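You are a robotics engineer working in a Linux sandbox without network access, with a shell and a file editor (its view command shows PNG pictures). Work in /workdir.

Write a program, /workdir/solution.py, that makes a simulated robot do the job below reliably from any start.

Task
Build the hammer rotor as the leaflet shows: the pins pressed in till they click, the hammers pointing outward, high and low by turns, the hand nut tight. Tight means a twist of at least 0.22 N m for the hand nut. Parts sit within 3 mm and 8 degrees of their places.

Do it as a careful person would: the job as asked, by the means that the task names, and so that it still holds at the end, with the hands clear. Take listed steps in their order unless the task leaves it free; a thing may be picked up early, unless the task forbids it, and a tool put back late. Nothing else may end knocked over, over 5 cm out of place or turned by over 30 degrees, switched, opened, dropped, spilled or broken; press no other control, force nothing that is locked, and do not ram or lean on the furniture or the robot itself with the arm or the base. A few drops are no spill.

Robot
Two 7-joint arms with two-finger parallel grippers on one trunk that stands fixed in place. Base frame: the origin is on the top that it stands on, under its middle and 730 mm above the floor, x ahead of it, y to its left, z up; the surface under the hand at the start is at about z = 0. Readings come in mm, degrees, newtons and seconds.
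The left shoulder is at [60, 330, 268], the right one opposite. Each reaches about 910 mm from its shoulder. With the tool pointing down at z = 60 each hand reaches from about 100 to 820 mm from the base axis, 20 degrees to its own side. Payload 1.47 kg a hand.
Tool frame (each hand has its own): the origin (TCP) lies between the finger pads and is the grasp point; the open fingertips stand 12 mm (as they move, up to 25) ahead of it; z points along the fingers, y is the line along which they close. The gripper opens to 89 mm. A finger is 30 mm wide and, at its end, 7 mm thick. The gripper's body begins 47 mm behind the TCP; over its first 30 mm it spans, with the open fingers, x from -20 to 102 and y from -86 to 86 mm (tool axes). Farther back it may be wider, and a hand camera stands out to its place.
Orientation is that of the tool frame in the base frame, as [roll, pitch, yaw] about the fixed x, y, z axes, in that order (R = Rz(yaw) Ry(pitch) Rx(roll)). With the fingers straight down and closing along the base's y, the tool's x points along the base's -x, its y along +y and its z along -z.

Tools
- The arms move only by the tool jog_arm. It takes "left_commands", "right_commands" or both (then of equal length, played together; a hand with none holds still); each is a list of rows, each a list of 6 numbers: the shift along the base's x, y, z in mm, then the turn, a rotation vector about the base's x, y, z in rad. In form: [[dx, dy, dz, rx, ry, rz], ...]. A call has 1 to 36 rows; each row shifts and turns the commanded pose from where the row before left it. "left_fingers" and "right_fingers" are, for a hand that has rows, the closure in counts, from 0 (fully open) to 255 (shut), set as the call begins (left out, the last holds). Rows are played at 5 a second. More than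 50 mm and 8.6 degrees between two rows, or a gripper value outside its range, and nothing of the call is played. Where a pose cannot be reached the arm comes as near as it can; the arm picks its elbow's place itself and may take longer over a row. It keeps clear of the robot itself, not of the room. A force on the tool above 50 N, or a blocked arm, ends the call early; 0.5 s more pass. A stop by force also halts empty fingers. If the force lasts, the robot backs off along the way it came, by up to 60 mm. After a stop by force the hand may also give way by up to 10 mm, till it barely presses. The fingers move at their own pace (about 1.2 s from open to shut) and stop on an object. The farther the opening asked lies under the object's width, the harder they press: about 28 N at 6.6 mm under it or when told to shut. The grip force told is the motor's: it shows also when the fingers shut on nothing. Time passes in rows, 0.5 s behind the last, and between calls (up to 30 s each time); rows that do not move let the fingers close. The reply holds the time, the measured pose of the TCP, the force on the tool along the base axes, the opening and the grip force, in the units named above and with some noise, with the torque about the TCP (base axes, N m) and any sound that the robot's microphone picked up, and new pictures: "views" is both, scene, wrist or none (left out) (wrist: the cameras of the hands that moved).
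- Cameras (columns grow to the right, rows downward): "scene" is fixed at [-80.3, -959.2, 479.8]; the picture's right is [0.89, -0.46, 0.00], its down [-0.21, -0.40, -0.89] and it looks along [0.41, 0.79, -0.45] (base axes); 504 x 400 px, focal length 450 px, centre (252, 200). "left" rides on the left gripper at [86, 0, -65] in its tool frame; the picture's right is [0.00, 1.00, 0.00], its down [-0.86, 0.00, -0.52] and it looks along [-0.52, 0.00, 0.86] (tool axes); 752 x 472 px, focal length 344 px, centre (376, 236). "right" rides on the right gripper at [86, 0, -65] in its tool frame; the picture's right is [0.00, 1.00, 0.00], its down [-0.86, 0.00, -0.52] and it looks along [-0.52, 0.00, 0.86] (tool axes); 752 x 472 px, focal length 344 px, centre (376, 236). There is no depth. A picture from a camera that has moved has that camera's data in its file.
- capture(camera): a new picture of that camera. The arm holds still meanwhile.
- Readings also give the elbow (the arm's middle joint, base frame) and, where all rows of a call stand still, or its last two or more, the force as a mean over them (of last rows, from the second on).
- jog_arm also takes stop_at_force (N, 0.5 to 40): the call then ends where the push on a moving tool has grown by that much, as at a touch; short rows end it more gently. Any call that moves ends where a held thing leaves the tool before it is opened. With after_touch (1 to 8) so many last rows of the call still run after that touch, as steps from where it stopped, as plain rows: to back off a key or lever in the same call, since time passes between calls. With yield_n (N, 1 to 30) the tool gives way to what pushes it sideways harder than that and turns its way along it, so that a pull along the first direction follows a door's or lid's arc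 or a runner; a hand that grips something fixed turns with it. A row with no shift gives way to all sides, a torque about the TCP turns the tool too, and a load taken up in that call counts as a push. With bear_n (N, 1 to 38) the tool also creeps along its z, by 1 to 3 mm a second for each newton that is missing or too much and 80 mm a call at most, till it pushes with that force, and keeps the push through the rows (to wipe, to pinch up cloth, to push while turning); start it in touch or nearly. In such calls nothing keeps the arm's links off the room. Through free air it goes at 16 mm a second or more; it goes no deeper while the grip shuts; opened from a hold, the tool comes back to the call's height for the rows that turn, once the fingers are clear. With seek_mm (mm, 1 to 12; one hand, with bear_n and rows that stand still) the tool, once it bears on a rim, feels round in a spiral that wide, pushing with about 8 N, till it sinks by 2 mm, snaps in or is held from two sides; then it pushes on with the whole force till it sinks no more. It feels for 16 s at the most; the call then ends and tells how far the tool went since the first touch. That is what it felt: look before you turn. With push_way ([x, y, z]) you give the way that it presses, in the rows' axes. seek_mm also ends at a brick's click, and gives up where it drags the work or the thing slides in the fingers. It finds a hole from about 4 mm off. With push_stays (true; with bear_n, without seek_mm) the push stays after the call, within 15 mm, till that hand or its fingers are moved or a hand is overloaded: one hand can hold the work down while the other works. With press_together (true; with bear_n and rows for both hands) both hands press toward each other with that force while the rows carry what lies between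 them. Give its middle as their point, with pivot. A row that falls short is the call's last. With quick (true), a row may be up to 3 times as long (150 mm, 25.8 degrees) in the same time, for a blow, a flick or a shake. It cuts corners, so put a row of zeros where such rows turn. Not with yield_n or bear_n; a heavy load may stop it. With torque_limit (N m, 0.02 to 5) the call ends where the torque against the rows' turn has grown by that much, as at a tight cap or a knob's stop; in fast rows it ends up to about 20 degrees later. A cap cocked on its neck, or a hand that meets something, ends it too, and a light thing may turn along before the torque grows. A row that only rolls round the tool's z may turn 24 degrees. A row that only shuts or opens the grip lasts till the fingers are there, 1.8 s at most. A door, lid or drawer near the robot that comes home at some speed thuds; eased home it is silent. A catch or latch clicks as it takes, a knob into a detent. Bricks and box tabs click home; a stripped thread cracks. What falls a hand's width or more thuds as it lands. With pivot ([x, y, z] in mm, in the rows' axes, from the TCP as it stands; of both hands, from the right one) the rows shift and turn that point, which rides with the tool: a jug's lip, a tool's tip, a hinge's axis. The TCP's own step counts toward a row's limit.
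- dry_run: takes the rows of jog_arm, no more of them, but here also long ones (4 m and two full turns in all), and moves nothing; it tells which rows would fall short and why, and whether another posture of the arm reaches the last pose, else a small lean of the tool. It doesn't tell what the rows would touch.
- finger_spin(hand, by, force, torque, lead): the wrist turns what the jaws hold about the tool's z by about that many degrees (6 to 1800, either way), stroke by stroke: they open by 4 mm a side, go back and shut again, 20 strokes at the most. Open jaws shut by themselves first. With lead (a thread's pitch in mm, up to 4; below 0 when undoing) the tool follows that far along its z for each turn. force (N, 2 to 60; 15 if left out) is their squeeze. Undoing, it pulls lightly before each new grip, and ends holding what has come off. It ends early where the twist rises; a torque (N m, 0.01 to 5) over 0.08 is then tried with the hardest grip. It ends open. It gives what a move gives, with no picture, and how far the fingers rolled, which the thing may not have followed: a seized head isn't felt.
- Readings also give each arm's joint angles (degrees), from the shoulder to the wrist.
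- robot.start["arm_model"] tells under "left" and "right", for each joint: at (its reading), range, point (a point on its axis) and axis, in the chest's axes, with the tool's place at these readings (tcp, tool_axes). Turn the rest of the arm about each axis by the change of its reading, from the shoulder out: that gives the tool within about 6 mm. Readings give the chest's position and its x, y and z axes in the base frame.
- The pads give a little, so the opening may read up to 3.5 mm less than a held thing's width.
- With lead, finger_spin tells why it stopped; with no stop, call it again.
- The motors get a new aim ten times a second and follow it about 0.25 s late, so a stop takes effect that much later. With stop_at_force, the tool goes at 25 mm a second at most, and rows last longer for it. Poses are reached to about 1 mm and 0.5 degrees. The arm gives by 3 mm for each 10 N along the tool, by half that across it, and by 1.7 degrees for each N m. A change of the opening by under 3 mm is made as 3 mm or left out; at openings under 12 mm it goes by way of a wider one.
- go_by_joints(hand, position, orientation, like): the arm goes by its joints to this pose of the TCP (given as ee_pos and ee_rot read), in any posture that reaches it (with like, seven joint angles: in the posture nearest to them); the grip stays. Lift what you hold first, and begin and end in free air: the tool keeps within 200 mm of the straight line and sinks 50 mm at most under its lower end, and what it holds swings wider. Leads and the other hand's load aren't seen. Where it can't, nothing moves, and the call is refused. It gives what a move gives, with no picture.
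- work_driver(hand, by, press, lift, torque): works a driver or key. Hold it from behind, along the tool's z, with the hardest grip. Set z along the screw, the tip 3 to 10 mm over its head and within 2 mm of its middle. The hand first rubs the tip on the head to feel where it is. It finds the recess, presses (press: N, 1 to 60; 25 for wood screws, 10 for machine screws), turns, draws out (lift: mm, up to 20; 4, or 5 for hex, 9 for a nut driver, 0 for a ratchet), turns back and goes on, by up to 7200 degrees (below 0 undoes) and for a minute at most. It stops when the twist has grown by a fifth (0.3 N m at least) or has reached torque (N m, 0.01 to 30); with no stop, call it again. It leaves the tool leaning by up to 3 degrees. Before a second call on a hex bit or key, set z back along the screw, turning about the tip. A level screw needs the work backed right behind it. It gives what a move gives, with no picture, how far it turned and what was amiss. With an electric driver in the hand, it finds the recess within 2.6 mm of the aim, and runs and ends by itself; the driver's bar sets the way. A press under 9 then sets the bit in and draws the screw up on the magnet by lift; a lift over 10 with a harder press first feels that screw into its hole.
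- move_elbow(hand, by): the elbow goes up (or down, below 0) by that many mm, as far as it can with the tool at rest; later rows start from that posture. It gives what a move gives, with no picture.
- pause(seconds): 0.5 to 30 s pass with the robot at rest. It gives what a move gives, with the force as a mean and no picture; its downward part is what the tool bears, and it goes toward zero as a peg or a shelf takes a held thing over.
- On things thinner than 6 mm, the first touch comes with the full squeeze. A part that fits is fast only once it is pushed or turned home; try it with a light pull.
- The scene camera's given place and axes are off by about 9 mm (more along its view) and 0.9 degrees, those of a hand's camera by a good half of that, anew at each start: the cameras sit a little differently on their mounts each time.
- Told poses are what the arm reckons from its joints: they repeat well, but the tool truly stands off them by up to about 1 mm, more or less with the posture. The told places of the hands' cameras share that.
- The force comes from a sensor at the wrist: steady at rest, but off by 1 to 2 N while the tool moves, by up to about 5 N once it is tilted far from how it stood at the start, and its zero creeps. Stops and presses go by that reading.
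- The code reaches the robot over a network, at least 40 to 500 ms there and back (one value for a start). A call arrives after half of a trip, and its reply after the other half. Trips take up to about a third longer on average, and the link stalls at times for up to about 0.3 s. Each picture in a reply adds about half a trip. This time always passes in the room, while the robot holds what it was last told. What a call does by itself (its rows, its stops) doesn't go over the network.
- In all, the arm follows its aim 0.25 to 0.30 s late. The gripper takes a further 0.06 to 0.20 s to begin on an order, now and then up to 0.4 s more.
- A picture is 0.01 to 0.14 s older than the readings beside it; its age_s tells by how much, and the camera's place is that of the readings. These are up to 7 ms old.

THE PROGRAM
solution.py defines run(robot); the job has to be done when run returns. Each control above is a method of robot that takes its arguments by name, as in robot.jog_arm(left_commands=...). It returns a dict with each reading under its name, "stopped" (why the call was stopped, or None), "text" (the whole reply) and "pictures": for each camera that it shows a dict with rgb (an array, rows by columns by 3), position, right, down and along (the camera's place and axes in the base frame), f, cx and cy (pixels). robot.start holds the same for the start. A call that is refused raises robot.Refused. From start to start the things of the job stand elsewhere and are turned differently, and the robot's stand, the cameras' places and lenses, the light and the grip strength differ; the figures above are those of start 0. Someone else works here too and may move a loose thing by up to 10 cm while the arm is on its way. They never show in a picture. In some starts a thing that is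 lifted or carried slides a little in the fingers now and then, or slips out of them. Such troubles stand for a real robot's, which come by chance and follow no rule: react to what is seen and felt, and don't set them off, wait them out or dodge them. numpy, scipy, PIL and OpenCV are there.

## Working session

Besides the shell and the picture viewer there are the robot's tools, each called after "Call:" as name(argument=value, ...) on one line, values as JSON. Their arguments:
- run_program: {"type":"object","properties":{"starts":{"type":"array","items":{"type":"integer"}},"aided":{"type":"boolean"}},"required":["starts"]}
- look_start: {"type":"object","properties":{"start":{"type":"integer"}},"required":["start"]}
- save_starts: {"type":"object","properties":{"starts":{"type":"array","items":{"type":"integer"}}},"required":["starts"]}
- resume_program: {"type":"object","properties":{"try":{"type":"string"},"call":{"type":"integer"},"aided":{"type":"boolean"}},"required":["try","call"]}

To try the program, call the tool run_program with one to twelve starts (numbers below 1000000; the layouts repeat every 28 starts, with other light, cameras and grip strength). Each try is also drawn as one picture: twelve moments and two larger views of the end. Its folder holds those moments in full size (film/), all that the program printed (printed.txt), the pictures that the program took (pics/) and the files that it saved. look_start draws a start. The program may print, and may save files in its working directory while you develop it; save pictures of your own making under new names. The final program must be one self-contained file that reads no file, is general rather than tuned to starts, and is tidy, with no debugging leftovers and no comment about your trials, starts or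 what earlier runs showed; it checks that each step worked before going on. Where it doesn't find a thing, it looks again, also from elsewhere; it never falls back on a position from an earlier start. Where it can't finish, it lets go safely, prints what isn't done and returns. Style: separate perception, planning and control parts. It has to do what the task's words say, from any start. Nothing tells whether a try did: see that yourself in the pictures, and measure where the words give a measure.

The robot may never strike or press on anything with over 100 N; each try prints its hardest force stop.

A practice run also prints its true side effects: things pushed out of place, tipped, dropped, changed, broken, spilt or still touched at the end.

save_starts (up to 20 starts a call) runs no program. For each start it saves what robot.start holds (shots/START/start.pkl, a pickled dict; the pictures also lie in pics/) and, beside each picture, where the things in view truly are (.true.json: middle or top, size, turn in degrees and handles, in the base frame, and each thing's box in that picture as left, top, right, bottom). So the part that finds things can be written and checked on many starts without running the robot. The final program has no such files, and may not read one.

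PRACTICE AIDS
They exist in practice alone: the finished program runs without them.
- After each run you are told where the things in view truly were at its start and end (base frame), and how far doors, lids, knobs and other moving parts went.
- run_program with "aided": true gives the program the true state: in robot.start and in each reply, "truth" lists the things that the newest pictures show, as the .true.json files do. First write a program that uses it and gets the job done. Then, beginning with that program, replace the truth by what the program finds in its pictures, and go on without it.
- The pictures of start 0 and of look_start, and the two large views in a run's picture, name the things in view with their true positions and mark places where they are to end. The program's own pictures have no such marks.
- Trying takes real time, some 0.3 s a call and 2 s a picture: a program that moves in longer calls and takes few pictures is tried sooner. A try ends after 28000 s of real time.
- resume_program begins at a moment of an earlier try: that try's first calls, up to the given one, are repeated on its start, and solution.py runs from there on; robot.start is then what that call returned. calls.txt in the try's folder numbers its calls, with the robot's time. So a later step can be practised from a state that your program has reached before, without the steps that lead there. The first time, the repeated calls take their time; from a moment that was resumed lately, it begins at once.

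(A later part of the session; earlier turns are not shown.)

```bash
cd /workdir && head -c 29000 src/30_planning*
```

```text
# ======================================================================================
# Planning: what stands where, the order of work, reach, grasps and routes
# ======================================================================================

PIN_FOOT = 6.0
NUT_TRAVEL = 9.0
NUT_PITCH = 1.5
HOVER = 70.0
LIFT = 30.0

# What parts lie on, and the fingertips may come close to; widened, since heights are known better than places.
FLOORS = {shape: Shape("floor", [solid.widened(2) for solid in shape.solids])
          for shape in (BOARD, RAILS, PEDESTAL, FLANGE)}


@dataclass(eq=False)
class Seat:
    """A place on the rotor for one part, in the hub's frame."""
    shape: Shape
    pose: Pose
    label: str


def leaflet_steps():
    """The seats of each step of the leaflet; hammers lie high and low by turns."""
    def on_pin(k, shape, foot, label, outward=0.0):
        x, y, _ = (PIN_CIRCLE + outward) * level(90 * k)
        return Seat(shape, upright(x, y, foot - shape.bottom, 90 * k), f"{label} {k + 1}")

    steps = [[], [], [], []]
    for k in range(4):
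        lower, upper = (SHORT, LONG) if k % 2 else (LONG, SHORT)
        shelf = FLANGE_TOP + 2 * lower.top
        steps[0].append(on_pin(k, PIN, PIN_FOOT, "pin"))
        steps[1].append(on_pin(k, lower, FLANGE_TOP, "lower spacer"))
        steps[2].append(on_pin(k, HAMMER, shelf, "hammer", HAMMER_HOLE))
        steps[3].append(on_pin(k, upper, shelf + 2 * HAMMER.top, "upper spacer"))
    foot = BOSS_TOP
    for shape in (DISC, WASHER, NUT):
        steps.append([Seat(shape, upright(0, 0, foot - shape.bottom), shape.name)])
        foot += 2 * shape.top
    return [sorted(step, key=lambda seat: seat.pose.p[2]) for step in steps]


class World:
    """What is known to stand on the table."""

    def __init__(self, shoulders):
        self.body = [Thing(TRUNK, upright(0, 0, 0))] + [Thing(ARM_FOOT, upright(x, y, 0)) for x, y, _ in shoulders]
        self.fixtures = list(self.body)
        self.parts = []
        self.mounted = {}
        self.rotor = None
        self.table = None
        self.doubts = []
        self.failed_grasps = []

    def things(self, but=()):
        return [thing for thing in (*self.fixtures, *self.parts, self.rotor) if thing and thing not in but]

    def floors(self):
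        return [Thing(FLOORS[thing.shape], thing.pose)
                for thing in self.fixtures + [Thing(FLANGE, self.rotor.pose)] if thing.shape in FLOORS]

    def obstacles(self, but=()):
        """Everything but the floors."""
        above_flange = [Thing(SPINDLE, part.pose) if part.shape is HUB else part for part in members([self.rotor])]
        return [thing for thing in self.things([self.rotor, *but]) if thing.shape not in FLOORS] + above_flange

    def loose(self, shape):
        return [part for part in self.parts if part.shape is shape]

    def floor_gap(self, thing):
        return min(thing.surface()[:, 2].min(), gap(thing, self.floors()))

    def missing(self, shape):
        return PART_COUNTS[shape] - len(self.loose(shape)) - sum(seat.shape is shape for seat in self.mounted)

    def askew(self, limit=5.0):
        """The seats of the hammers that point off outward by more than the limit."""
        return [seat for seat, pose in self.mounted.items() if seat.shape is HAMMER and abs(wrap(pose.yaw - seat.pose.yaw)) > limit]

    def has_failed(self, hand, tool):
        """Whether a grasp much like this one was refused or went wrong."""
        return any(other is hand and length(pose.p - tool.p) < 15 and np.sum(pose.R * tool.R) > 1 + 2 * math.cos(0.3)
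                   for other, pose in self.failed_grasps)

    def rotor_shape(self, but=None):
        return Group("rotor", [Thing(HUB, upright(0, 0, 0))]
                     + [Thing(seat.shape, pose) for seat, pose in self.mounted.items() if seat is not but])

    def rotor_without(self, seat):
        return Thing(self.rotor_shape(but=seat), self.rotor.pose)

    def mount(self, seat, pose):
        self.mounted[seat] = pose
        self.rotor.shape = self.rotor_shape()


class Kinematics:
    """Model of one arm, for postures with the elbow up."""

    def __init__(self, model, chest):
        self.zero, self.limits = np.radians(model["at"]), np.array(model["range"], float)
        self.points, self.axes = chest.out(model["point"]), np.array([unit(chest.R @ axis) for axis in model["axis"]])
        self.tool = chest @ Pose(np.array(model["tcp"]), np.array(model["tool_axes"]).T)
        self.shoulder = self.points[0]

    def chain(self, angles):
        """The tool's pose and each joint's place and axis at joint angles in rad."""
        link, points, axes = upright(0, 0, 0), [], []
        for point, axis, angle in zip(self.points, self.axes, angles - self.zero):
            points.append(link.out(point))
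            axes.append(link.R @ axis)
            R = turn(axis * angle)
            link = link @ Pose(point - R @ point, R)
        return link @ self.tool, np.array(points), np.array(axes)

    def elbow(self, tool):
        return self.chain(np.radians(self.solve(tool)[0]))[1][3]

    def bearing(self, point):
        return heading(point - self.shoulder)

    def radius(self, point):
        return length((point - self.shoulder)[:2])

    def solve(self, tool):
        """Joint angles for a tool pose, and whether they reach it."""
        side, bearing = np.sign(self.axes[0, 2]), self.bearing(tool.out([0, 0, -240]))
        angles = np.radians([side * bearing, -5, 0, 120, 0, 65, side * wrap(bearing - tool.yaw)])
        for _ in range(25):
            pose, points, axes = self.chain(angles)
            miss = np.concatenate([(tool.p - pose.p) / 300, cv2.Rodrigues(tool.R @ pose.R.T)[0].ravel()])
            if np.abs(miss).max() < 2e-3:
                break
            slopes = np.vstack([np.cross(axes, pose.p - points).T / 300, axes.T]) * [1, 1, 0, 1, 1, 1, 1]
            step = slopes.T @ np.linalg.solve(slopes @ slopes.T + 1e-3 * np.eye(6), miss)
            angles += step * min(1.0, 0.5 / np.abs(step).max())
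        angles = np.degrees(angles)
        angles[6] = wrap(angles[6])
        return angles, np.abs(miss).max() < 2e-3

    def posture(self, tool, fixtures=()):
        """Joint angles for a tool pose, or None if they come near a limit or the forearm near a fixture."""
        angles, reached = self.solve(tool)
        margins = np.array([10, 5, 0, 2, 10, 10, 14])
        if (not reached or angles[3] < 33 or abs(angles[4]) > 100 or angles[5] < 12
                or np.any(angles < self.limits[:, 0] + margins) or np.any(angles > self.limits[:, 1] - margins)):
            return None
        points = self.chain(np.radians(angles))[1]
        links = np.vstack([np.linspace(points[3], points[4], 8), tool.out([[0, 0, -250], [0, 0, -200]])])
        clear = [links[:, 2].min()] + [thing.distance(links).min() for thing in fixtures if thing.shape is LEAFLET]
        return angles if min(clear) > 85 else None

    def roll_between(self, start, goal):
        """Swing of the tool's axis, and the roll about it that keeps the last joint off its ends."""
        lean = swing(start.R[:, 2], goal.R[:, 2])
        roll = heading(((turn(lean) @ start.R).T @ goal.R)[:, 0])
        change = self.solve(goal)[0] - self.solve(start)[0]
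        wanted = np.sign(self.axes[6] @ self.tool.R[:, 2]) * (change[6] - change[0])
        return lean, wanted + wrap(roll - wanted)


def line(start, goal, step=40.0):
    """Poses on the straight way from start to goal, one for each row."""
    twist = np.concatenate([goal.p - start.p, rotvec_of(goal.R @ start.R.T)])
    count = max(1, math.ceil(length(twist[:3]) / step), math.ceil(length(twist[3:]) / 0.1))
    return [start.twisted(twist * k / count) for k in range(1, count + 1)]


def sweep(kinematics, start, goal, round_shoulder):
    """Poses from start to goal, straight or on an arc round the shoulder, rolling the way the wrist allows."""
    lean, roll = kinematics.roll_between(start, goal)
    ends = np.array([[kinematics.radius(pose.p), kinematics.bearing(pose.p), pose.p[2]] for pose in (start, goal)])
    way = length(goal.p - start.p) + round_shoulder * 0.3 * ends[:, 0].max() * math.radians(np.ptp(ends[:, 1]))
    count = max(1, math.ceil(way / 42), math.ceil(math.hypot(roll, math.degrees(length(lean))) / 8.2))
    poses = []
    for share in np.arange(1, count + 1) / count:
        radius, bearing, z = ends[0] + share * (ends[1] - ends[0])
        place = (np.append((kinematics.shoulder + radius * level(bearing))[:2], z) if round_shoulder
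                 else start.p + share * (goal.p - start.p))
        poses.append(Pose(place, turn(lean * share) @ start.R @ about_z(roll * share)))
    return poses


def hand_shape(opening, load=None):
    gripper = gripper_shape(round(opening))
    return Group("hand", [Thing(gripper, upright(0, 0, 0)), load]) if load else gripper


def overhead(hand, tool):
    """The height of the TCP at which the hand and its load pass over every loose thing, wherever it stands."""
    return SHAFT_TOP + 14 - (hand.surface @ tool.R[2]).min()


def route(world, kinematics, start, goal, hand, back=0.0):
    """A free way for a hand shape: so far back along the tool, up as far as needed, across, and down; or None."""
    things, clear = world.things(), start @ upright(0, 0, -back)
    at_start, at_clear, at_goal = (gap(Thing(hand, pose), things, 13) for pose in (start, clear, goal))
    room = min(at_start, max(at_clear, 3), at_goal) - 1
    low = max(overhead(hand, pose) for pose in (start, goal))
    for height, round_shoulder in itertools.product([low] + [z for z in (210, 270, 330, 380) if z > low], (False, True)):
        first, last = (pose.at_height(max(pose.p[2], height)) for pose in (clear, goal))
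        across = sweep(kinematics, first, last, round_shoulder)
        poses = (line(start, clear) if back else []) + (line(clear, first) if height > clear.p[2] + 1 else [])
        poses += across + line(last, goal, 25)
        fine = (pose for a, b in zip([start] + poses, poses) for pose in line(a, b, 22))
        if (all(gap(Thing(hand, pose), things, 15) >= room for pose in fine)
                and all(kinematics.posture(pose, world.fixtures) is not None for pose in across[::-2])):
            return poses
    return None


def routes(world, kinematics, start, goal, hand):
    """Yields a free way that begins upward, and for a leaning tool one that begins by backing out."""
    return filter(None, (route(world, kinematics, start, goal, hand, back) for back in (0, HOVER)[:1 + (start.tilt > 8)]))


def side_up(shape, pose):
    """The same resting pose with the part's z upward, where both its faces are alike."""
    flip = pose.R[2, 2] < 0 and shape not in (PIN, DISC, NUT)
    return Pose(pose.p, pose.R @ about_x(180)) if flip else pose


# Width of each part between the pads, and how far below its top the fingertips reach.
GRIPS = {PIN: (10, 28), LONG: (19.5, 17), SHORT: (19.5, 8), HAMMER: (22, 6.5),
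         DISC: (35.5, 12), WASHER: (34, 4), NUT: (40, 11)}
FLOOR_ROOM = 1.2


@dataclass(eq=False)
class Grasp:
    """A tool pose on a part; inhand is the part's pose in the tool frame."""
    tool: Pose
    inhand: Pose
    width: float
    cost: float = 0.0
    opening: float = 0.0

    @property
    def hover(self):
        return self.tool @ upright(0, 0, -HOVER)

    @property
    def in_and_out(self):
        """The way from the hover to the part, and away with it."""
        return [self.tool, self.tool.raised(LIFT), self.hover.raised(LIFT), self.hover.raised(2 * LIFT)]


def straight_grasps(part):
    """Grasps from the part's upper face, from which it can go straight onto the rotor."""
    shape, pose = part.shape, side_up(part.shape, part.pose)
    if pose.R[2, 2] < math.cos(math.radians(75 if shape is DISC else 50)):
        return
    width, depth = GRIPS[shape]
    if shape is HAMMER:
        choices = [(pose @ upright(0, 0, 0, end), -9, lean, yaw)
                   for end in (0, 180) for lean in (0, 13, 24) for yaw in (0, 180)]
    elif pose.tilt > 12:
        uphill = pose @ upright(0, 0, 0, heading(pose.R[2]))
        choices = [(uphill, shift, 0, yaw) for shift in (0, 4, 7) for yaw in (0, 180)]
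    else:
        choices = [(pose @ upright(0, 0, 0, yaw), shift, 0, 0) for yaw in range(0, 360, 15) for shift in (0, -8, 8)]
    for (frame, shift, lean, yaw), lift in itertools.product(choices, (0, 1.3)):
        tips = Pose(np.array([shift, 0, shape.top - depth + lift]), about_y(lean) @ about_z(yaw) @ FINGERS_DOWN)
        tool = frame @ tips @ upright(0, 0, -fingertip(width))
        inhand = tool.inverse() @ (frame if shape is HAMMER else pose)
        yield Grasp(tool, inhand, width, 3 * lift + lean / 3 + 0.8 * abs(shift))


def closing_lines(shape, pose):
    """Yields the level lines along which a part can be pinched: direction, width and points of contact."""
    axis, solid = pose.R[:, 2], shape.solids[0]
    if shape is HAMMER:
        for k in range(3):
            if abs(pose.R[2, k]) < 0.3:
                spans = [[0] if j == k else np.linspace(-1, 1, 7) * min(solid.high[j], 8) for j in range(3)]
                yield from ((side * pose.R[:, k], 2 * solid.high[k], list(itertools.product(*spans))) for side in (1, -1))
        return
    spine = np.linspace(solid.z0, solid.z1, 41)[:, None] * UP
    if pose.tilt < 5:
        yield from ((level(yaw), GRIPS[shape][0], spine) for yaw in range(0, 360, 15))
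        return
    yield from ((side * unit(np.cross(axis, UP)), GRIPS[shape][0], spine) for side in (1, -1))
    if pose.tilt > 80:
        yield from ((side * level(heading(axis)), 2 * shape.top, circle(0.7 * solid.radius, 16)[0]) for side in (1, -1))


def leaning_grasps(world, part):
    """Grasps with the tool leaning about the line of closing, as deep as the floor allows."""
    shape, pose = part.shape, side_up(part.shape, part.pose)
    floors = [thing for thing in world.floors() if thing.distance(pose.p) < 70]
    for closing, width, contacts in closing_lines(shape, pose):
        contacts, tip = pose.out(contacts), fingertip(width)
        sideways = unit(np.cross(closing, UP))
        plumb = np.column_stack([-sideways, closing, np.cross(closing, sideways)])
        tips = np.array(list(itertools.product(np.linspace(-PAD_HALF_WIDTH, PAD_HALF_WIDTH, 13),
                                               np.array([-1, 1]) * (width / 2 + 5), [tip, tip - 6])))
        for lean in range(-55, 56, 5):
            R, grasps = plumb @ about_y(lean), []
            for shift in (-20, 0, 20) if shape is PIN else range(-12, 13, 3):
                lag = PAD_HALF_WIDTH * np.sign(R[2, 0]) * R[:, 0] * (shape is PIN and pose.tilt > 45 and abs(lean) > 15)
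                tool = Pose(contacts.mean(0) + shift * sideways + lag - tip * R[:, 2], R)
                sinks = np.arange(8, -12, -0.5) if shape is not DISC else np.array([5.5 - 15.5 * abs(R[2, 0])])
                trials = tool.out(tips) - sinks[:, None, None] * UP
                room = np.min([trials[..., 2]] + [floor.distance(trials) for floor in floors], axis=(0, 2))
                tool = tool.raised(-sinks[np.argmax(room > FLOOR_ROOM)])
                x, _, z = tool.into(contacts).T
                held = np.clip(np.minimum(PAD_HALF_WIDTH - np.abs(x), tip - z) / 3, 0, 1).mean()
                held *= 11 if shape is PIN and width < PIN.top else 1
                if held > 0.3 and room.max() > FLOOR_ROOM:
                    cost = 25 * (1 - min(held, 0.8)) + (lean / 20) ** 2 + abs(shift) / 50
                    grasps.append(Grasp(tool, tool.inverse() @ pose, width, cost))
            yield from dict.fromkeys(grasps[:1] + sorted(grasps, key=lambda grasp: grasp.cost)[:1] + grasps[-1:])


def fit_fingers(world, part, grasp):
    """The grasp with the opening that leaves most room, and dearer if that is little; None if too little."""
    if world.floor_gap(Thing(hand_shape(grasp.width), grasp.tool)) < FLOOR_ROOM - 0.5:
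        return None
    obstacles, options = world.obstacles([part]), []
    for play in (8.0, 4.0):
        hand = hand_shape(min(grasp.width + 2 * play, WIDEST))
        room = min(gap(Thing(hand, grasp.tool @ upright(0, 0, -back)), obstacles, 12) for back in (0, 25, HOVER))
        room *= world.floor_gap(Thing(hand, grasp.tool)) > FLOOR_ROOM - 0.5
        options.append((min(room, 1.5 * play), play))
        if room > 6:
            break
    room, play = max(options)
    return replace(grasp, cost=grasp.cost + 12 - room, opening=min(grasp.width + 2 * play, WIDEST)) if room > 2 else None


def with_room(world, part, options):
    """Yields the (cost, hand, grasp, ...) options that the fingers fit, cheapest first, without their cost."""
    fitted = []
    for cost, hand, grasp, *rest in sorted(options, key=lambda option: option[0]) + [(math.inf, None, None)]:
        fitted.sort(key=lambda option: option[0])
        while fitted and fitted[0][0] <= cost:
            yield fitted.pop(0)[1:]
        if grasp and not world.has_failed(hand, grasp.tool) and (roomy := fit_fingers(world, part, grasp)):
            fitted.append((cost + roomy.cost - grasp.cost, hand, roomy, *rest))


def entry_height(seat):
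    """How far above its seat a part first meets the rotor."""
    tip = {PIN: FLANGE_TOP, DISC: SHAFT_TOP, WASHER: SHAFT_TOP, NUT: SHAFT_TOP}.get(seat.shape, PIN_FOOT + 2 * PIN.top)
    return tip - (seat.pose.p[2] + seat.shape.bottom)


def tool_at_seat(world, seat, spin, inhand):
    return world.rotor.pose @ seat.pose @ upright(0, 0, 0, spin) @ inhand.inverse()


def over_seat(tool, seat):
    """The tool pose from which the seat is looked at, with the part above the top of the rotor."""
    return tool.raised(SHAFT_TOP + 16 - (seat.pose.p[2] + seat.shape.bottom))


def choose_spin(world, kinematics, seat, inhand, wrist):
    """The turn of a held part about its axis that suits the hand best at the seat; None if none does."""
    hand, options = hand_shape(GRIPS[seat.shape][0] + 10), []
    for spin in range(0, 360, {HAMMER: 360, DISC: 90}.get(seat.shape, 10)):
        tool = tool_at_seat(world, seat, spin, inhand)
        if (angles := kinematics.posture(tool, world.fixtures)) is not None:
            outward = world.rotor.pose.R @ (seat.pose.p * [1, 1, 0]) / PIN_CIRCLE
            cost = abs(angles[6] - wrist) / 100 + max(abs(angles[6]) - 125, 0) / 8 - 2 * outward @ tool.R[:, 0]
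            options.append((cost, spin, tool))
    best = (math.inf, None)
    for cost, spin, tool in sorted(options, key=lambda option: option[0]):
        if cost >= best[0]:
            break
        room = gap(Thing(hand, tool.raised(3)), world.things(), 4) * (lowest(hand, tool) > 10)
        cost += 4 - room
        if room > 2 and cost < best[0] and kinematics.posture(over_seat(tool, seat), world.fixtures) is not None:
            best = (cost, spin)
    return best[1]


def reachable(world, kinematics, grasp):
    """Whether the arm can come in to the grasp and lift off from it."""
    return all(kinematics.posture(pose, world.fixtures) is not None
               for pose in (grasp.tool, grasp.hover, grasp.tool.raised(40)))


def plan_fetch(world, hands, part, seat):
    """Yields (hand, grasp), best first, with which the part can be taken straight to its seat."""
    options, grasps = [], straight_grasps(part)
    if part.shape is PIN and part.pose.tilt > 45:
        grasps = [grasp for grasp in leaning_grasps(world, part)
                  if grasp.inhand.R[2, 2] < -0.6 and grasp.inhand.into([0, 0, fingertip(grasp.width)])[2] > -15]
    for hand, grasp in itertools.product(hands, grasps):
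        if (angles := hand.kinematics.posture(grasp.tool, world.fixtures)) is not None:
            reach = max(hand.kinematics.radius(thing.pose.p) for thing in (part, world.rotor))
            strain = abs(angles[6]) / 90 + max(abs(angles[6]) - 110, 0) / 5 + max(reach - 500, 0) / 15 + 3 * hand.parked
            options.append((grasp.cost + strain, hand, grasp, angles[6]))
    refused = dict.fromkeys(hands, 0)
    for hand, grasp, wrist in with_room(world, part, options):
        if refused[hand] < 6 and not world.has_failed(hand, grasp.tool) and reachable(world, hand.kinematics, grasp):
            if choose_spin(world, hand.kinematics, seat, grasp.inhand, wrist) is not None:
                yield hand, grasp
            else:
                refused[hand] += 1


# How far from upright a part may be let go and still come to rest on its face.
TIPPING = {SHORT: 40, HAMMER: 25, WASHER: 40, NUT: 30, DISC: 5, LONG: 0, PIN: 0}


def best_release(shape, inhand, width):
    """How to set a held part down: cost, the tool's lean, the part's height, and whether it ends upright."""
    fingers, options = finger_shape(width).surface, []
    exact = math.degrees(math.atan2(inhand.R[0, 2], -inhand.R[2, 2]))
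    for lean in (*range(-55, 56, 5), wrap(exact, 180)):
        R = FINGERS_DOWN @ about_y(lean)
        pose = side_up(shape, Pose(np.zeros(3), R @ inhand.R))
        stands = pose.R[2, 2] > 0 and pose.tilt < TIPPING[shape] + 1.5
        if abs(lean) <= 56 and (stands or pose.tilt > 86):
            foot = -pose.out(shape.surface)[:, 2].min()
            fall = max(0.0, 0.8 - ((fingers - inhand.p) @ R[2]).min() - foot)
            if fall < (3.0 if TIPPING[shape] or not stands else 0.8):
                options.append((2 * fall + pose.tilt / 10 * stands + (lean / 25) ** 2, lean, foot + fall, stands))
    return min(options, key=lambda option: option[0] + 100 * (not option[3]), default=None)


def free_spots(world, kinematics, shape, near, but=()):
    """Places with room to set a part down and to take it up again, the handiest first."""
    if shape is PIN:
        for rack in (thing for thing in world.fixtures if thing.shape is SOCKETS):
            for point in rack.pose.out([(x, y, BOARD_TOP) for x, y in SOCKET_PLACES]):
                if all(part.distance(point + 20 * UP) > 8 for part in world.parts if part not in but):
                    yield point
        return
    points = np.append(kinematics.shoulder[:2], 0) + grid(560, 20)
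    points = points[(points[:, 0] > 190) & (np.linalg.norm(points[:, :2] - kinematics.shoulder[:2], axis=1) > 270)]
    room = np.full(len(points), 90.0)
    for thing in world.things(but):
        if thing.shape is BOARD:
            beyond = (np.abs(thing.pose.into(points)[:, :2]) - BOARD.solids[0].high[:2]).max(1)
            points[beyond < 0, 2] = BOARD_TOP
            room = np.minimum(room, np.abs(beyond) + 15)
        else:
            room = np.minimum(room, thing.distance(points * [1, 1, 0] + 14 * UP) - 40 * (thing is world.rotor))
    cost = np.linalg.norm(points - near, axis=1) + 0.5 * np.linalg.norm(points - world.rotor.pose.p, axis=1) - 6 * room
    taken = []
    for k in np.argsort(cost):
        point = points[k]
        if (room[k] > shape.extent + 28 and all(length(point - other) > 45 for other in taken)
                and (point[2] > 0 or world.table.is_bare(point, shape.extent + 15))):
            taken.append(point)
            yield point


def plan_set_down(world, kinematics, load, width, start, but=()):
    """Yields tool poses at which a held part rests on a free spot."""
    if not (release := best_release(load.shape, load.pose, width)):
        return
    _, lean, height, stands = release
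    hand, wrist = hand_shape(width + 16), kinematics.solve(start)[0][6]
    spots = free_spots(world, kinematics, load.shape if stands or load.shape is not PIN else HAMMER, start.p, but)
    for spot in itertools.islice(spots, 8):
        options = []
        for yaw in range(0, 360, 15):
            R = about_z(yaw) @ FINGERS_DOWN @ about_y(lean)
            tool = Pose(spot + height * UP - R @ load.pose.p, R)
            if (angles := kinematics.posture(tool, world.fixtures)) is not None:
                options.append((abs(angles[4]) / 20 + abs(angles[5] - 80) / 25 + abs(angles[6] - wrist) / 90
                                + max(abs(angles[6]) - 120, 0) / 10, tool))
        for _, tool in sorted(options, key=lambda option: option[0]):
            ways = (tool, tool.raised(40), tool @ upright(0, 0, -40))
            if (all(gap(Thing(hand, pose), world.obstacles(but), 10) > 6 for pose in ways)
                    and world.floor_gap(Thing(hand, tool)) > 0 and reachable(world, kinematics, Grasp(tool, load.pose, width))):
                yield tool


def plan_restage(world, hands, part):
    """Yields (hand, grasp), best first, with which the part can be set down better than it lies."""
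    options = []
    for grasp in leaning_grasps(world, part):
        if release := best_release(part.shape, grasp.inhand, grasp.width):
            for hand in hands:
                outward = level(hand.kinematics.bearing(part.pose.p))
                wrist = hand.kinematics.radius(grasp.tool.out([0, 0, -247]))
                strain = 6 * abs(np.cross(outward, grasp.tool.R[:, 2])[2]) + ((wrist - 450) / 150) ** 2
                if 170 < wrist < 725:
                    options.append((grasp.cost + release[0] + 100 * (not release[3]) + strain, hand, grasp))
    for _, hand, grasp in sorted(options, key=lambda option: option[0]):
        if (not world.has_failed(hand, grasp.tool) and reachable(world, hand.kinematics, grasp)
                and (grasp := fit_fingers(world, part, grasp))):
            load = Thing(part.shape, grasp.inhand)
            spots = itertools.islice(plan_set_down(world, hand.kinematics, load, grasp.width, grasp.tool, [part]), 3)
            if any(any(routes(world, hand.kinematics, grasp.tool.raised(LIFT), tool.raised(LIFT), hand_shape(grasp.width, load)))
                   for tool in spots):
                yield hand, grasp


def plan_swing(world, kinematics, seat):
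    """Tool poses that take a hammer by its outer end and swing it outward; None if the arm cannot."""
    error, width = wrap(world.mounted[seat].yaw - seat.pose.yaw), GRIPS[HAMMER][0]
    others = world.things([world.rotor]) + [world.rotor_without(seat)]
    for place, lean, yaw in itertools.product((22, 34), (0, 15, -15, 28, -28), (180, 0)):
        hold = Pose(np.array([place, 0, -7]), about_y(lean) @ about_z(yaw) @ FINGERS_DOWN) @ upright(0, 0, -fingertip(width))
        arc = [world.rotor.pose @ swung(seat.pose, angle) @ hold for angle in np.linspace(error, 0, int(abs(error) / 3) + 2)]
        way = arc + [tool.raised(rise) for tool in (arc[0], arc[-1]) for rise in (20, 40, 60)]
        if all(kinematics.posture(tool, world.fixtures) is not None
               and gap(Thing(hand_shape(width + 14), tool), others, 4) > 2 for tool in way):
            return arc
    return None


def turned(tool, centre, angle):
    """The tool pose after a turn about the upright through centre."""
    return upright(*centre, angle) @ tool.shifted(-centre)


def free_turn(world, kinematics, tool, opening, centre, most):
    """How far, up to most, the tool can turn about the upright through centre."""
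    def is_free(angle):
        hand = Thing(hand_shape(opening + 10), turned(tool, centre, angle))
        return (kinematics.posture(hand.pose, world.fixtures) is not None
                and gap(hand, world.things([world.rotor])) > 12 and gap(hand, [world.rotor]) > 1.5)

    return max(itertools.takewhile(is_free, np.linspace(0, most, abs(most) // 5 + 1)), key=abs, default=0.0)


def plan_stroke(world, kinematics, nut):
    """The tool pose on the nut at which the longest free clockwise stroke begins, and that stroke's angle."""
    width, depth = GRIPS[NUT]
    place, middle = nut.p + (NUT.top - depth + fingertip(width)) * UP, kinematics.bearing(nut.p) + 180
    tools = [Pose(place, about_z(middle - angle) @ FINGERS_DOWN) for angle in range(-160, 161, 10)]

    def is_free(tool):
        return (kinematics.posture(tool, world.fixtures) is not None
                and gap(Thing(hand_shape(width + 10), tool), world.things([world.rotor])) > 15)

    run = max((list(run) for free, run in itertools.groupby(tools, is_free) if free), key=len, default=tools[:1])
    return run[0], 10 * (len(run) - 1)


def plan_views(world, kinematics, point, distance, count, slant=30, skew=0):
    """Up to count tool poses from which the hand camera sees a point, from sides as different as can be."""
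    options, hand = [], hand_shape(WIDEST)
    for bearing in range(0, 360, 20):
        for extra, lean in ((0, 0), (0, 20), (15, 0), (20, -25)):
            camera = point + distance * about_z(bearing) @ about_y(slant + extra) @ UP
            R = about_z(bearing + 180 + skew) @ about_y(lean) @ FINGERS_DOWN
            tool = Pose(camera - R @ HAND_CAMERA, R)
            angles = kinematics.posture(tool, world.fixtures)
            if (angles is not None and abs(angles[6]) < 150 and gap(Thing(hand, tool), world.things(), 25) > 22
                    and not any(thing.hides([point + 10 * UP], camera)[0] for thing in world.fixtures)):
                options.append((bearing, angles[6], extra + abs(lean), tool))
```

```bash
cd /workdir && tail -c +29001 src/30_planning*; cat src/40_control*
```

```text
                break
    chosen = []
    while options and len(chosen) < count:
        best = max(options, key=lambda option: min([abs(wrap(option[0] - other[0])) for other in chosen] + [110])
                   - option[2] - abs(option[1]) / 10)
        chosen.append(best)
        options.remove(best)
    return [option[3] for option in sorted(chosen, key=lambda option: option[1])]


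def survey_poses(kinematics, second_look):
    """Tool poses, high above everything, from which one hand sees its half of the table."""
    first = ((330, 590, 0, 22), (500, 520, 0, 22), (330, 330, 0, 22), (500, 260, 0, 22),
             (640, 190, 60, 0), (575, 135, 90, 22), (490, 60, 0, 22), (290, 90, 0, 22))
    second = ((280, 680, -20, 5), (440, 620, -40, 10), (580, 400, -70, 10), (390, 400, 0, 5),
              (430, 160, 80, 10), (540, 10, 130, 5), (330, 170, 10, 5), (270, 0, 30, 5))
    side = np.sign(kinematics.shoulder[1])
    for x, y, yaw, lean in second if second_look else first:
        R = about_z(180 + side * yaw) @ about_y(lean) @ FINGERS_DOWN
        yield Pose(np.array([x, side * y, 440.0]) - R @ HAND_CAMERA, R)


def rest_pose(kinematics):
    bearing = 55 * np.sign(kinematics.shoulder[1])
    return Pose(kinematics.shoulder + 330 * level(bearing), about_z(bearing + 180) @ FINGERS_DOWN).at_height(370)



# ======================================================================================
# Control: moving the hands, and the skills that work by touch
# ======================================================================================

TIGHT = 0.22
DEEPEST = 7.0


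class Mishap(Exception):
    """A step did not go as meant; it may be tried again."""


class Hand:
    """One arm with its gripper and camera. aim is the commanded pose, pose the measured one."""

    def __init__(self, robot, side):
        self.robot, self.side = robot, side
        chest = Pose(np.array(robot.start["chest position"]), np.array(robot.start["chest axes"]).T)
        self.kinematics = Kinematics(robot.start["arm_model"][side], chest)
        self.mount = Mount()
        self.load, self.load_width = None, 0.0
        self.parked = self.heard_click = False
        self.read(robot.start)
        self.aim = self.pose

    def read(self, reply):
        self.pose = Pose(np.array(reply[f"{self.side}_ee_pos"], float),
                         Rotation.from_euler("xyz", reply[f"{self.side}_ee_rot"], degrees=True).as_matrix())
        self.angles = np.array(reply[f"{self.side}_joint angles"])
        self.elbow = np.array(reply[f"{self.side}_elbow"])
        self.upward_force, self.twist = reply[f"{self.side}_force"][2], reply[f"{self.side}_torque"][2]
        self.opening = reply[f"{self.side}_grip_width"]
        self.grips = self.opening > 2 and reply[f"{self.side}_finger_force"] > 5
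        self.stopped = reply["stopped"]
        self.heard_click |= any(sound in reply["text"].partition("heard:")[2] for sound in ("snap", "click"))
        if self.opening < 2:
            self.load = None

    def ask(self, control, **arguments):
        try:
            return getattr(self.robot, control)(**arguments)
        except self.robot.Refused as refusal:
            raise Mishap(f"the robot refused a move: {refusal}") from refusal

    def jog(self, rows, opening=None, **options):
        if opening is not None:
            options[f"{self.side}_fingers"] = round(255 * (1 - min(max(opening / WIDEST, 0), 1)))
        reply = self.ask("jog_arm", **{f"{self.side}_commands": rows}, **options)
        self.read(reply)
        return reply

    def rows(self, poses):
        return [[*map(float, b.p - a.p), *map(float, rotvec_of(b.R @ a.R.T))] for a, b in zip([self.aim] + poses, poses)]

    def play(self, poses, opening=None, strained=False, **options):
        """Moves through the poses, one a row; returns whether it got to their end without a stop.

        A strained hand holds on to something that bends the arm, so that its reading tells nothing of its aim.
        """
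        self.parked = False
        for first in range(0, len(poses), 36):
            batch = poses[first:first + 36]
            way = unit(batch[-1].p - self.aim.p)
            self.jog(self.rows(batch), opening, **options)
            self.aim = batch[-1]
            if self.stopped:
                on_line = self.aim.shifted(way * (way @ (self.pose.p - self.aim.p)))
                self.aim = self.pose if "the measured one" in self.stopped else on_line
            if "bear_n" in options:
                self.aim = self.pose if self.stopped else self.aim.at_height(self.pose.p[2])
            elif not strained and abs(self.upward_force) < 8:
                self.follow_reading(0.0 if self.stopped else 0.4)
            if self.stopped:
                return False
        return True

    def follow_reading(self, trust):
        """Draws the reckoned aim toward the measured pose, wholly where the arm fell short of it."""
        miss = np.concatenate([self.pose.p - self.aim.p, rotvec_of(self.pose.R @ self.aim.R.T)])
        short = length(miss[:3]) > 3 or length(miss[3:]) > 0.03
        self.aim = self.aim.twisted(miss * (1.0 if short else trust))

    def can_play(self, poses, onward=()):
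        """Asks the robot whether the arm can follow the poses, and go on to the onward ones."""
        sparse = poses[::-(len(poses) // (35 - len(onward)) + 1)][::-1] + list(onward)
        return "fall short" not in self.ask("dry_run", **{f"{self.side}_commands": self.rows(sparse)})["text"]

    def move(self, goal, step=25.0, **options):
        return self.play(line(self.aim, goal, step), **options)

    def feel_to(self, goal, force, speed=20.0):
        """Moves until the push has grown by that force; returns whether it touched something."""
        return not self.move(goal, max(speed / 5, length(goal.p - self.aim.p) / 35), stop_at_force=force)

    def above(self, tool):
        return self.pose.p[2] - tool.p[2]

    def set_opening(self, opening):
        self.jog([[0.0] * 6], opening)

    def look(self):
        reply = self.jog([[0.0] * 6], views="wrist")
        return View(reply["pictures"][self.side], self.mount, self.pose, self.opening)

    def held(self):
        """The load in the base frame, as a list of one thing or none."""
        return [Thing(self.load.shape, self.pose @ self.load.pose)] if self.load else []

    def raise_elbow(self):
        """Brings the elbow back up where it has drifted to a side."""
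        if (drift := self.kinematics.elbow(self.pose)[2] - self.elbow[2]) > 70:
            with suppress(Mishap):
                self.read(self.ask("move_elbow", hand=self.side, by=float(drift - 10)))

    def go_by_joints(self, goal):
        """Goes to a pose in free air, and into the posture that the plans assume."""
        self.read(self.ask("go_by_joints", hand=self.side, position=goal.p.tolist(),
                           orientation=Rotation.from_matrix(goal.R).as_euler("xyz", degrees=True).tolist(),
                           like=self.kinematics.solve(goal)[0].tolist()))
        self.aim = goal
        self.follow_reading(0.3)


class Crew:
    """Both hands. One works at a time, on planned routes, while the other rests out of its way."""

    def __init__(self, robot):
        self.hands = [Hand(robot, side) for side in ("right", "left")]
        self.world = World([hand.kinematics.shoulder for hand in self.hands])

    def nearest_first(self, point):
        return sorted(self.hands, key=lambda hand: hand.kinematics.radius(point) + 80 * hand.parked)

    def unwind(self, hand):
        """Lifts the hand over everything and brings its arm into the resting posture."""
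        rest = rest_pose(hand.kinematics)
        hand.move(hand.aim.at_height(rest.p[2]))
        with suppress(Mishap):
            hand.go_by_joints(rest)
            hand.parked = True

    def playable_route(self, hand, goal, opening, onward):
        shape = hand_shape(hand.opening if opening is None else opening, hand.load)
        ways = routes(self.world, hand.kinematics, hand.aim, goal, shape)
        return next((poses for poses in ways if hand.can_play(poses, onward)), None)

    def travel(self, hand, goal, opening=None, onward=()):
        """Takes the hand to the goal; False if there is no way there, or on to the onward poses."""
        hand.raise_elbow()
        poses = self.playable_route(hand, goal, opening, onward)
        if poses is None and not hand.parked and not hand.load:
            self.unwind(hand)
            poses = self.playable_route(hand, goal, opening, onward)
        if poses and (not hand.play(poses, opening) or length(hand.pose.p - goal.p) > 5):
            raise Mishap(f"the {hand.side} arm did not arrive: {hand.stopped or 'it fell short'}")
        return bool(poses)

    def park(self, hand):
        if not hand.parked and not self.travel(hand, rest_pose(hand.kinematics)):
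            raise Mishap(f"the {hand.side} arm has no way to its resting place")
        hand.parked = True

    def go(self, hand, goal, opening=None, onward=()):
        """Like travel, once the other arm is out of the way."""
        for other in self.hands:
            if other is not hand:
                self.park(other)
        return self.travel(hand, goal, opening, onward)

    def look_from(self, hand, poses):
        """A view from each of the poses that the arm can get to."""
        return [hand.look() for pose in poses if self.go(hand, pose, None if hand.load else 0)]


def reach_in(hand, tool):
    """Feels its way to a tool pose with the fingers open."""
    if hand.feel_to(tool, 6):
        if length(hand.pose.p - tool.p) > 2.5:
            raise Mishap("the fingers met something on their way in")
        hand.move(hand.aim.raised(FLOOR_ROOM))


def close_on(hand, width):
    """Closes the fingers on a thing of that width."""
    opening = hand.opening
    hand.set_opening(0)
    if not width - 3.5 < (found := hand.opening) < width + 2:
        hand.set_opening(opening)
        raise Mishap(f"the fingers closed to {found:.0f} mm instead of {width:.0f} mm")


def release(hand, back):
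    """Opens the fingers a little and draws them back along the tool by so far."""
    hand.load = None
    hand.set_opening(max(hand.opening, hand.load_width) + 10)
    hand.move(hand.aim @ upright(0, 0, -back), 15)


def back_off(hand):
    """Lets go of anything but a load, and lifts the hand clear of the work."""
    if hand.grips and not hand.load:
        hand.set_opening(hand.opening + 10)
    if hand.pose.p[2] < (height := overhead(hand_shape(hand.opening, hand.load), hand.pose)):
        hand.feel_to(hand.aim.at_height(height), 15, 25)


def lower_onto(hand, tool, entry, enough):
    """Lowers the load past an entry so far above the tool pose; returns whether it came near enough."""
    if hand.feel_to(tool.raised(entry + 5), 6, 25) and hand.above(tool) > entry + 8:
        return False
    for force in (7, 10):
        if hand.load and hand.above(tool) > min(enough, 2.5):
            hand.feel_to(tool.raised(-DEEPEST - 3), force, 12)
    if hand.load and hand.above(tool) > max(enough, entry - 4):
        hand.play([hand.aim] * 2, bear_n=8, seek_mm=4, push_way=[0, 0, -1])
        if hand.load and enough < hand.above(tool) < entry:
            hand.feel_to(hand.aim.at_height(tool.p[2] - DEEPEST - 3), 9, 12)
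    return -DEEPEST < hand.above(tool) < enough


def twist_in(hand, centre, ends, forces):
    """Bears on a pin with each force until it clicks; turning it to and fro keeps it from jamming."""
    turns = [0, 0, *ends, 0]
    angles = [0, 0] + [angle for a, b in zip(turns, turns[1:]) for angle in np.linspace(a, b, int(abs(b - a) / 5) + 2)[1:]]
    for force in forces:
        if not hand.heard_click:
            hand.play([turned(hand.aim, centre, angle) for angle in angles], bear_n=force, push_way=[0, 0, -1])


def screwed(tool, angle):
    """The tool pose after a clockwise turn that follows the nut's thread."""
    return tool @ upright(0, 0, NUT_PITCH * angle / 360, angle)


def turn_tight(hand, tool, idle_force, idle_twist):
    """Turns a nut that resists in small steps, bearing on it to keep the hub still; returns the twist withstood."""
    twists, withstood, depth = [], 0.0, 0.0
    for angle in range(3, 49, 3):
        missing = 3 + angle / 8 - (hand.upward_force - idle_force)
        depth = min(depth + np.clip(missing / 4, -0.5, 1.0), 5.0)
        if not hand.play([tool @ upright(0, 0, depth, step) for step in (angle - 1.5, angle, angle, angle)], strained=True):
            break
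        twists.append(hand.twist - idle_twist)
        if len(twists) >= 3:
            withstood = max(withstood, np.median(twists[-3:]))
            if withstood > 1.4 * TIGHT or (len(twists) > 4 and withstood < 0.35 * TIGHT):
                break
    return withstood


def screw_down(hand, stroke, travel):
    """Runs the nut between the open fingers down by up to so far, stroke by stroke; returns the twist withstood."""
    def rolls(tool, first, last):
        return [screwed(tool, angle) for angle in np.linspace(first, last, math.ceil(abs(last - first) / 22) + 1)]

    tool = hand.aim
    end, resists, twists = tool.p[2] - travel, False, [0.0]
    while True:
        idle = hand.upward_force, hand.twist
        close_on(hand, GRIPS[NUT][0])
        if resists:
            twist = turn_tight(hand, tool, *idle)
            angle, resists = wrap(tool.yaw - hand.aim.yaw), twist > 0.5 * TIGHT
            twists += [twist] * int(resists)
        else:
            angle, wrist = stroke, hand.angles[6]
            if not hand.play(rolls(tool, 0, stroke), strained=True, torque_limit=0.5 * TIGHT):
                rolled = abs(hand.angles[6] - wrist)
                angle = rolled + wrap(tool.yaw - hand.pose.yaw - rolled)
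            resists = bool(hand.stopped) or hand.twist - idle[1] > 0.5 * TIGHT
        hand.set_opening(GRIPS[NUT][0] + 10)
        tool = tool.raised(-NUT_PITCH * max(angle, 20) / 360)
        if max(twists) > 1.3 * TIGHT or len(twists) > 3 or tool.p[2] < end:
            return max(twists)
        if not hand.play([pose.at_height(tool.p[2]) for pose in rolls(tool, angle, 0)], strained=True):
            raise Mishap(f"the hand was stopped at the nut: {hand.stopped}")
```

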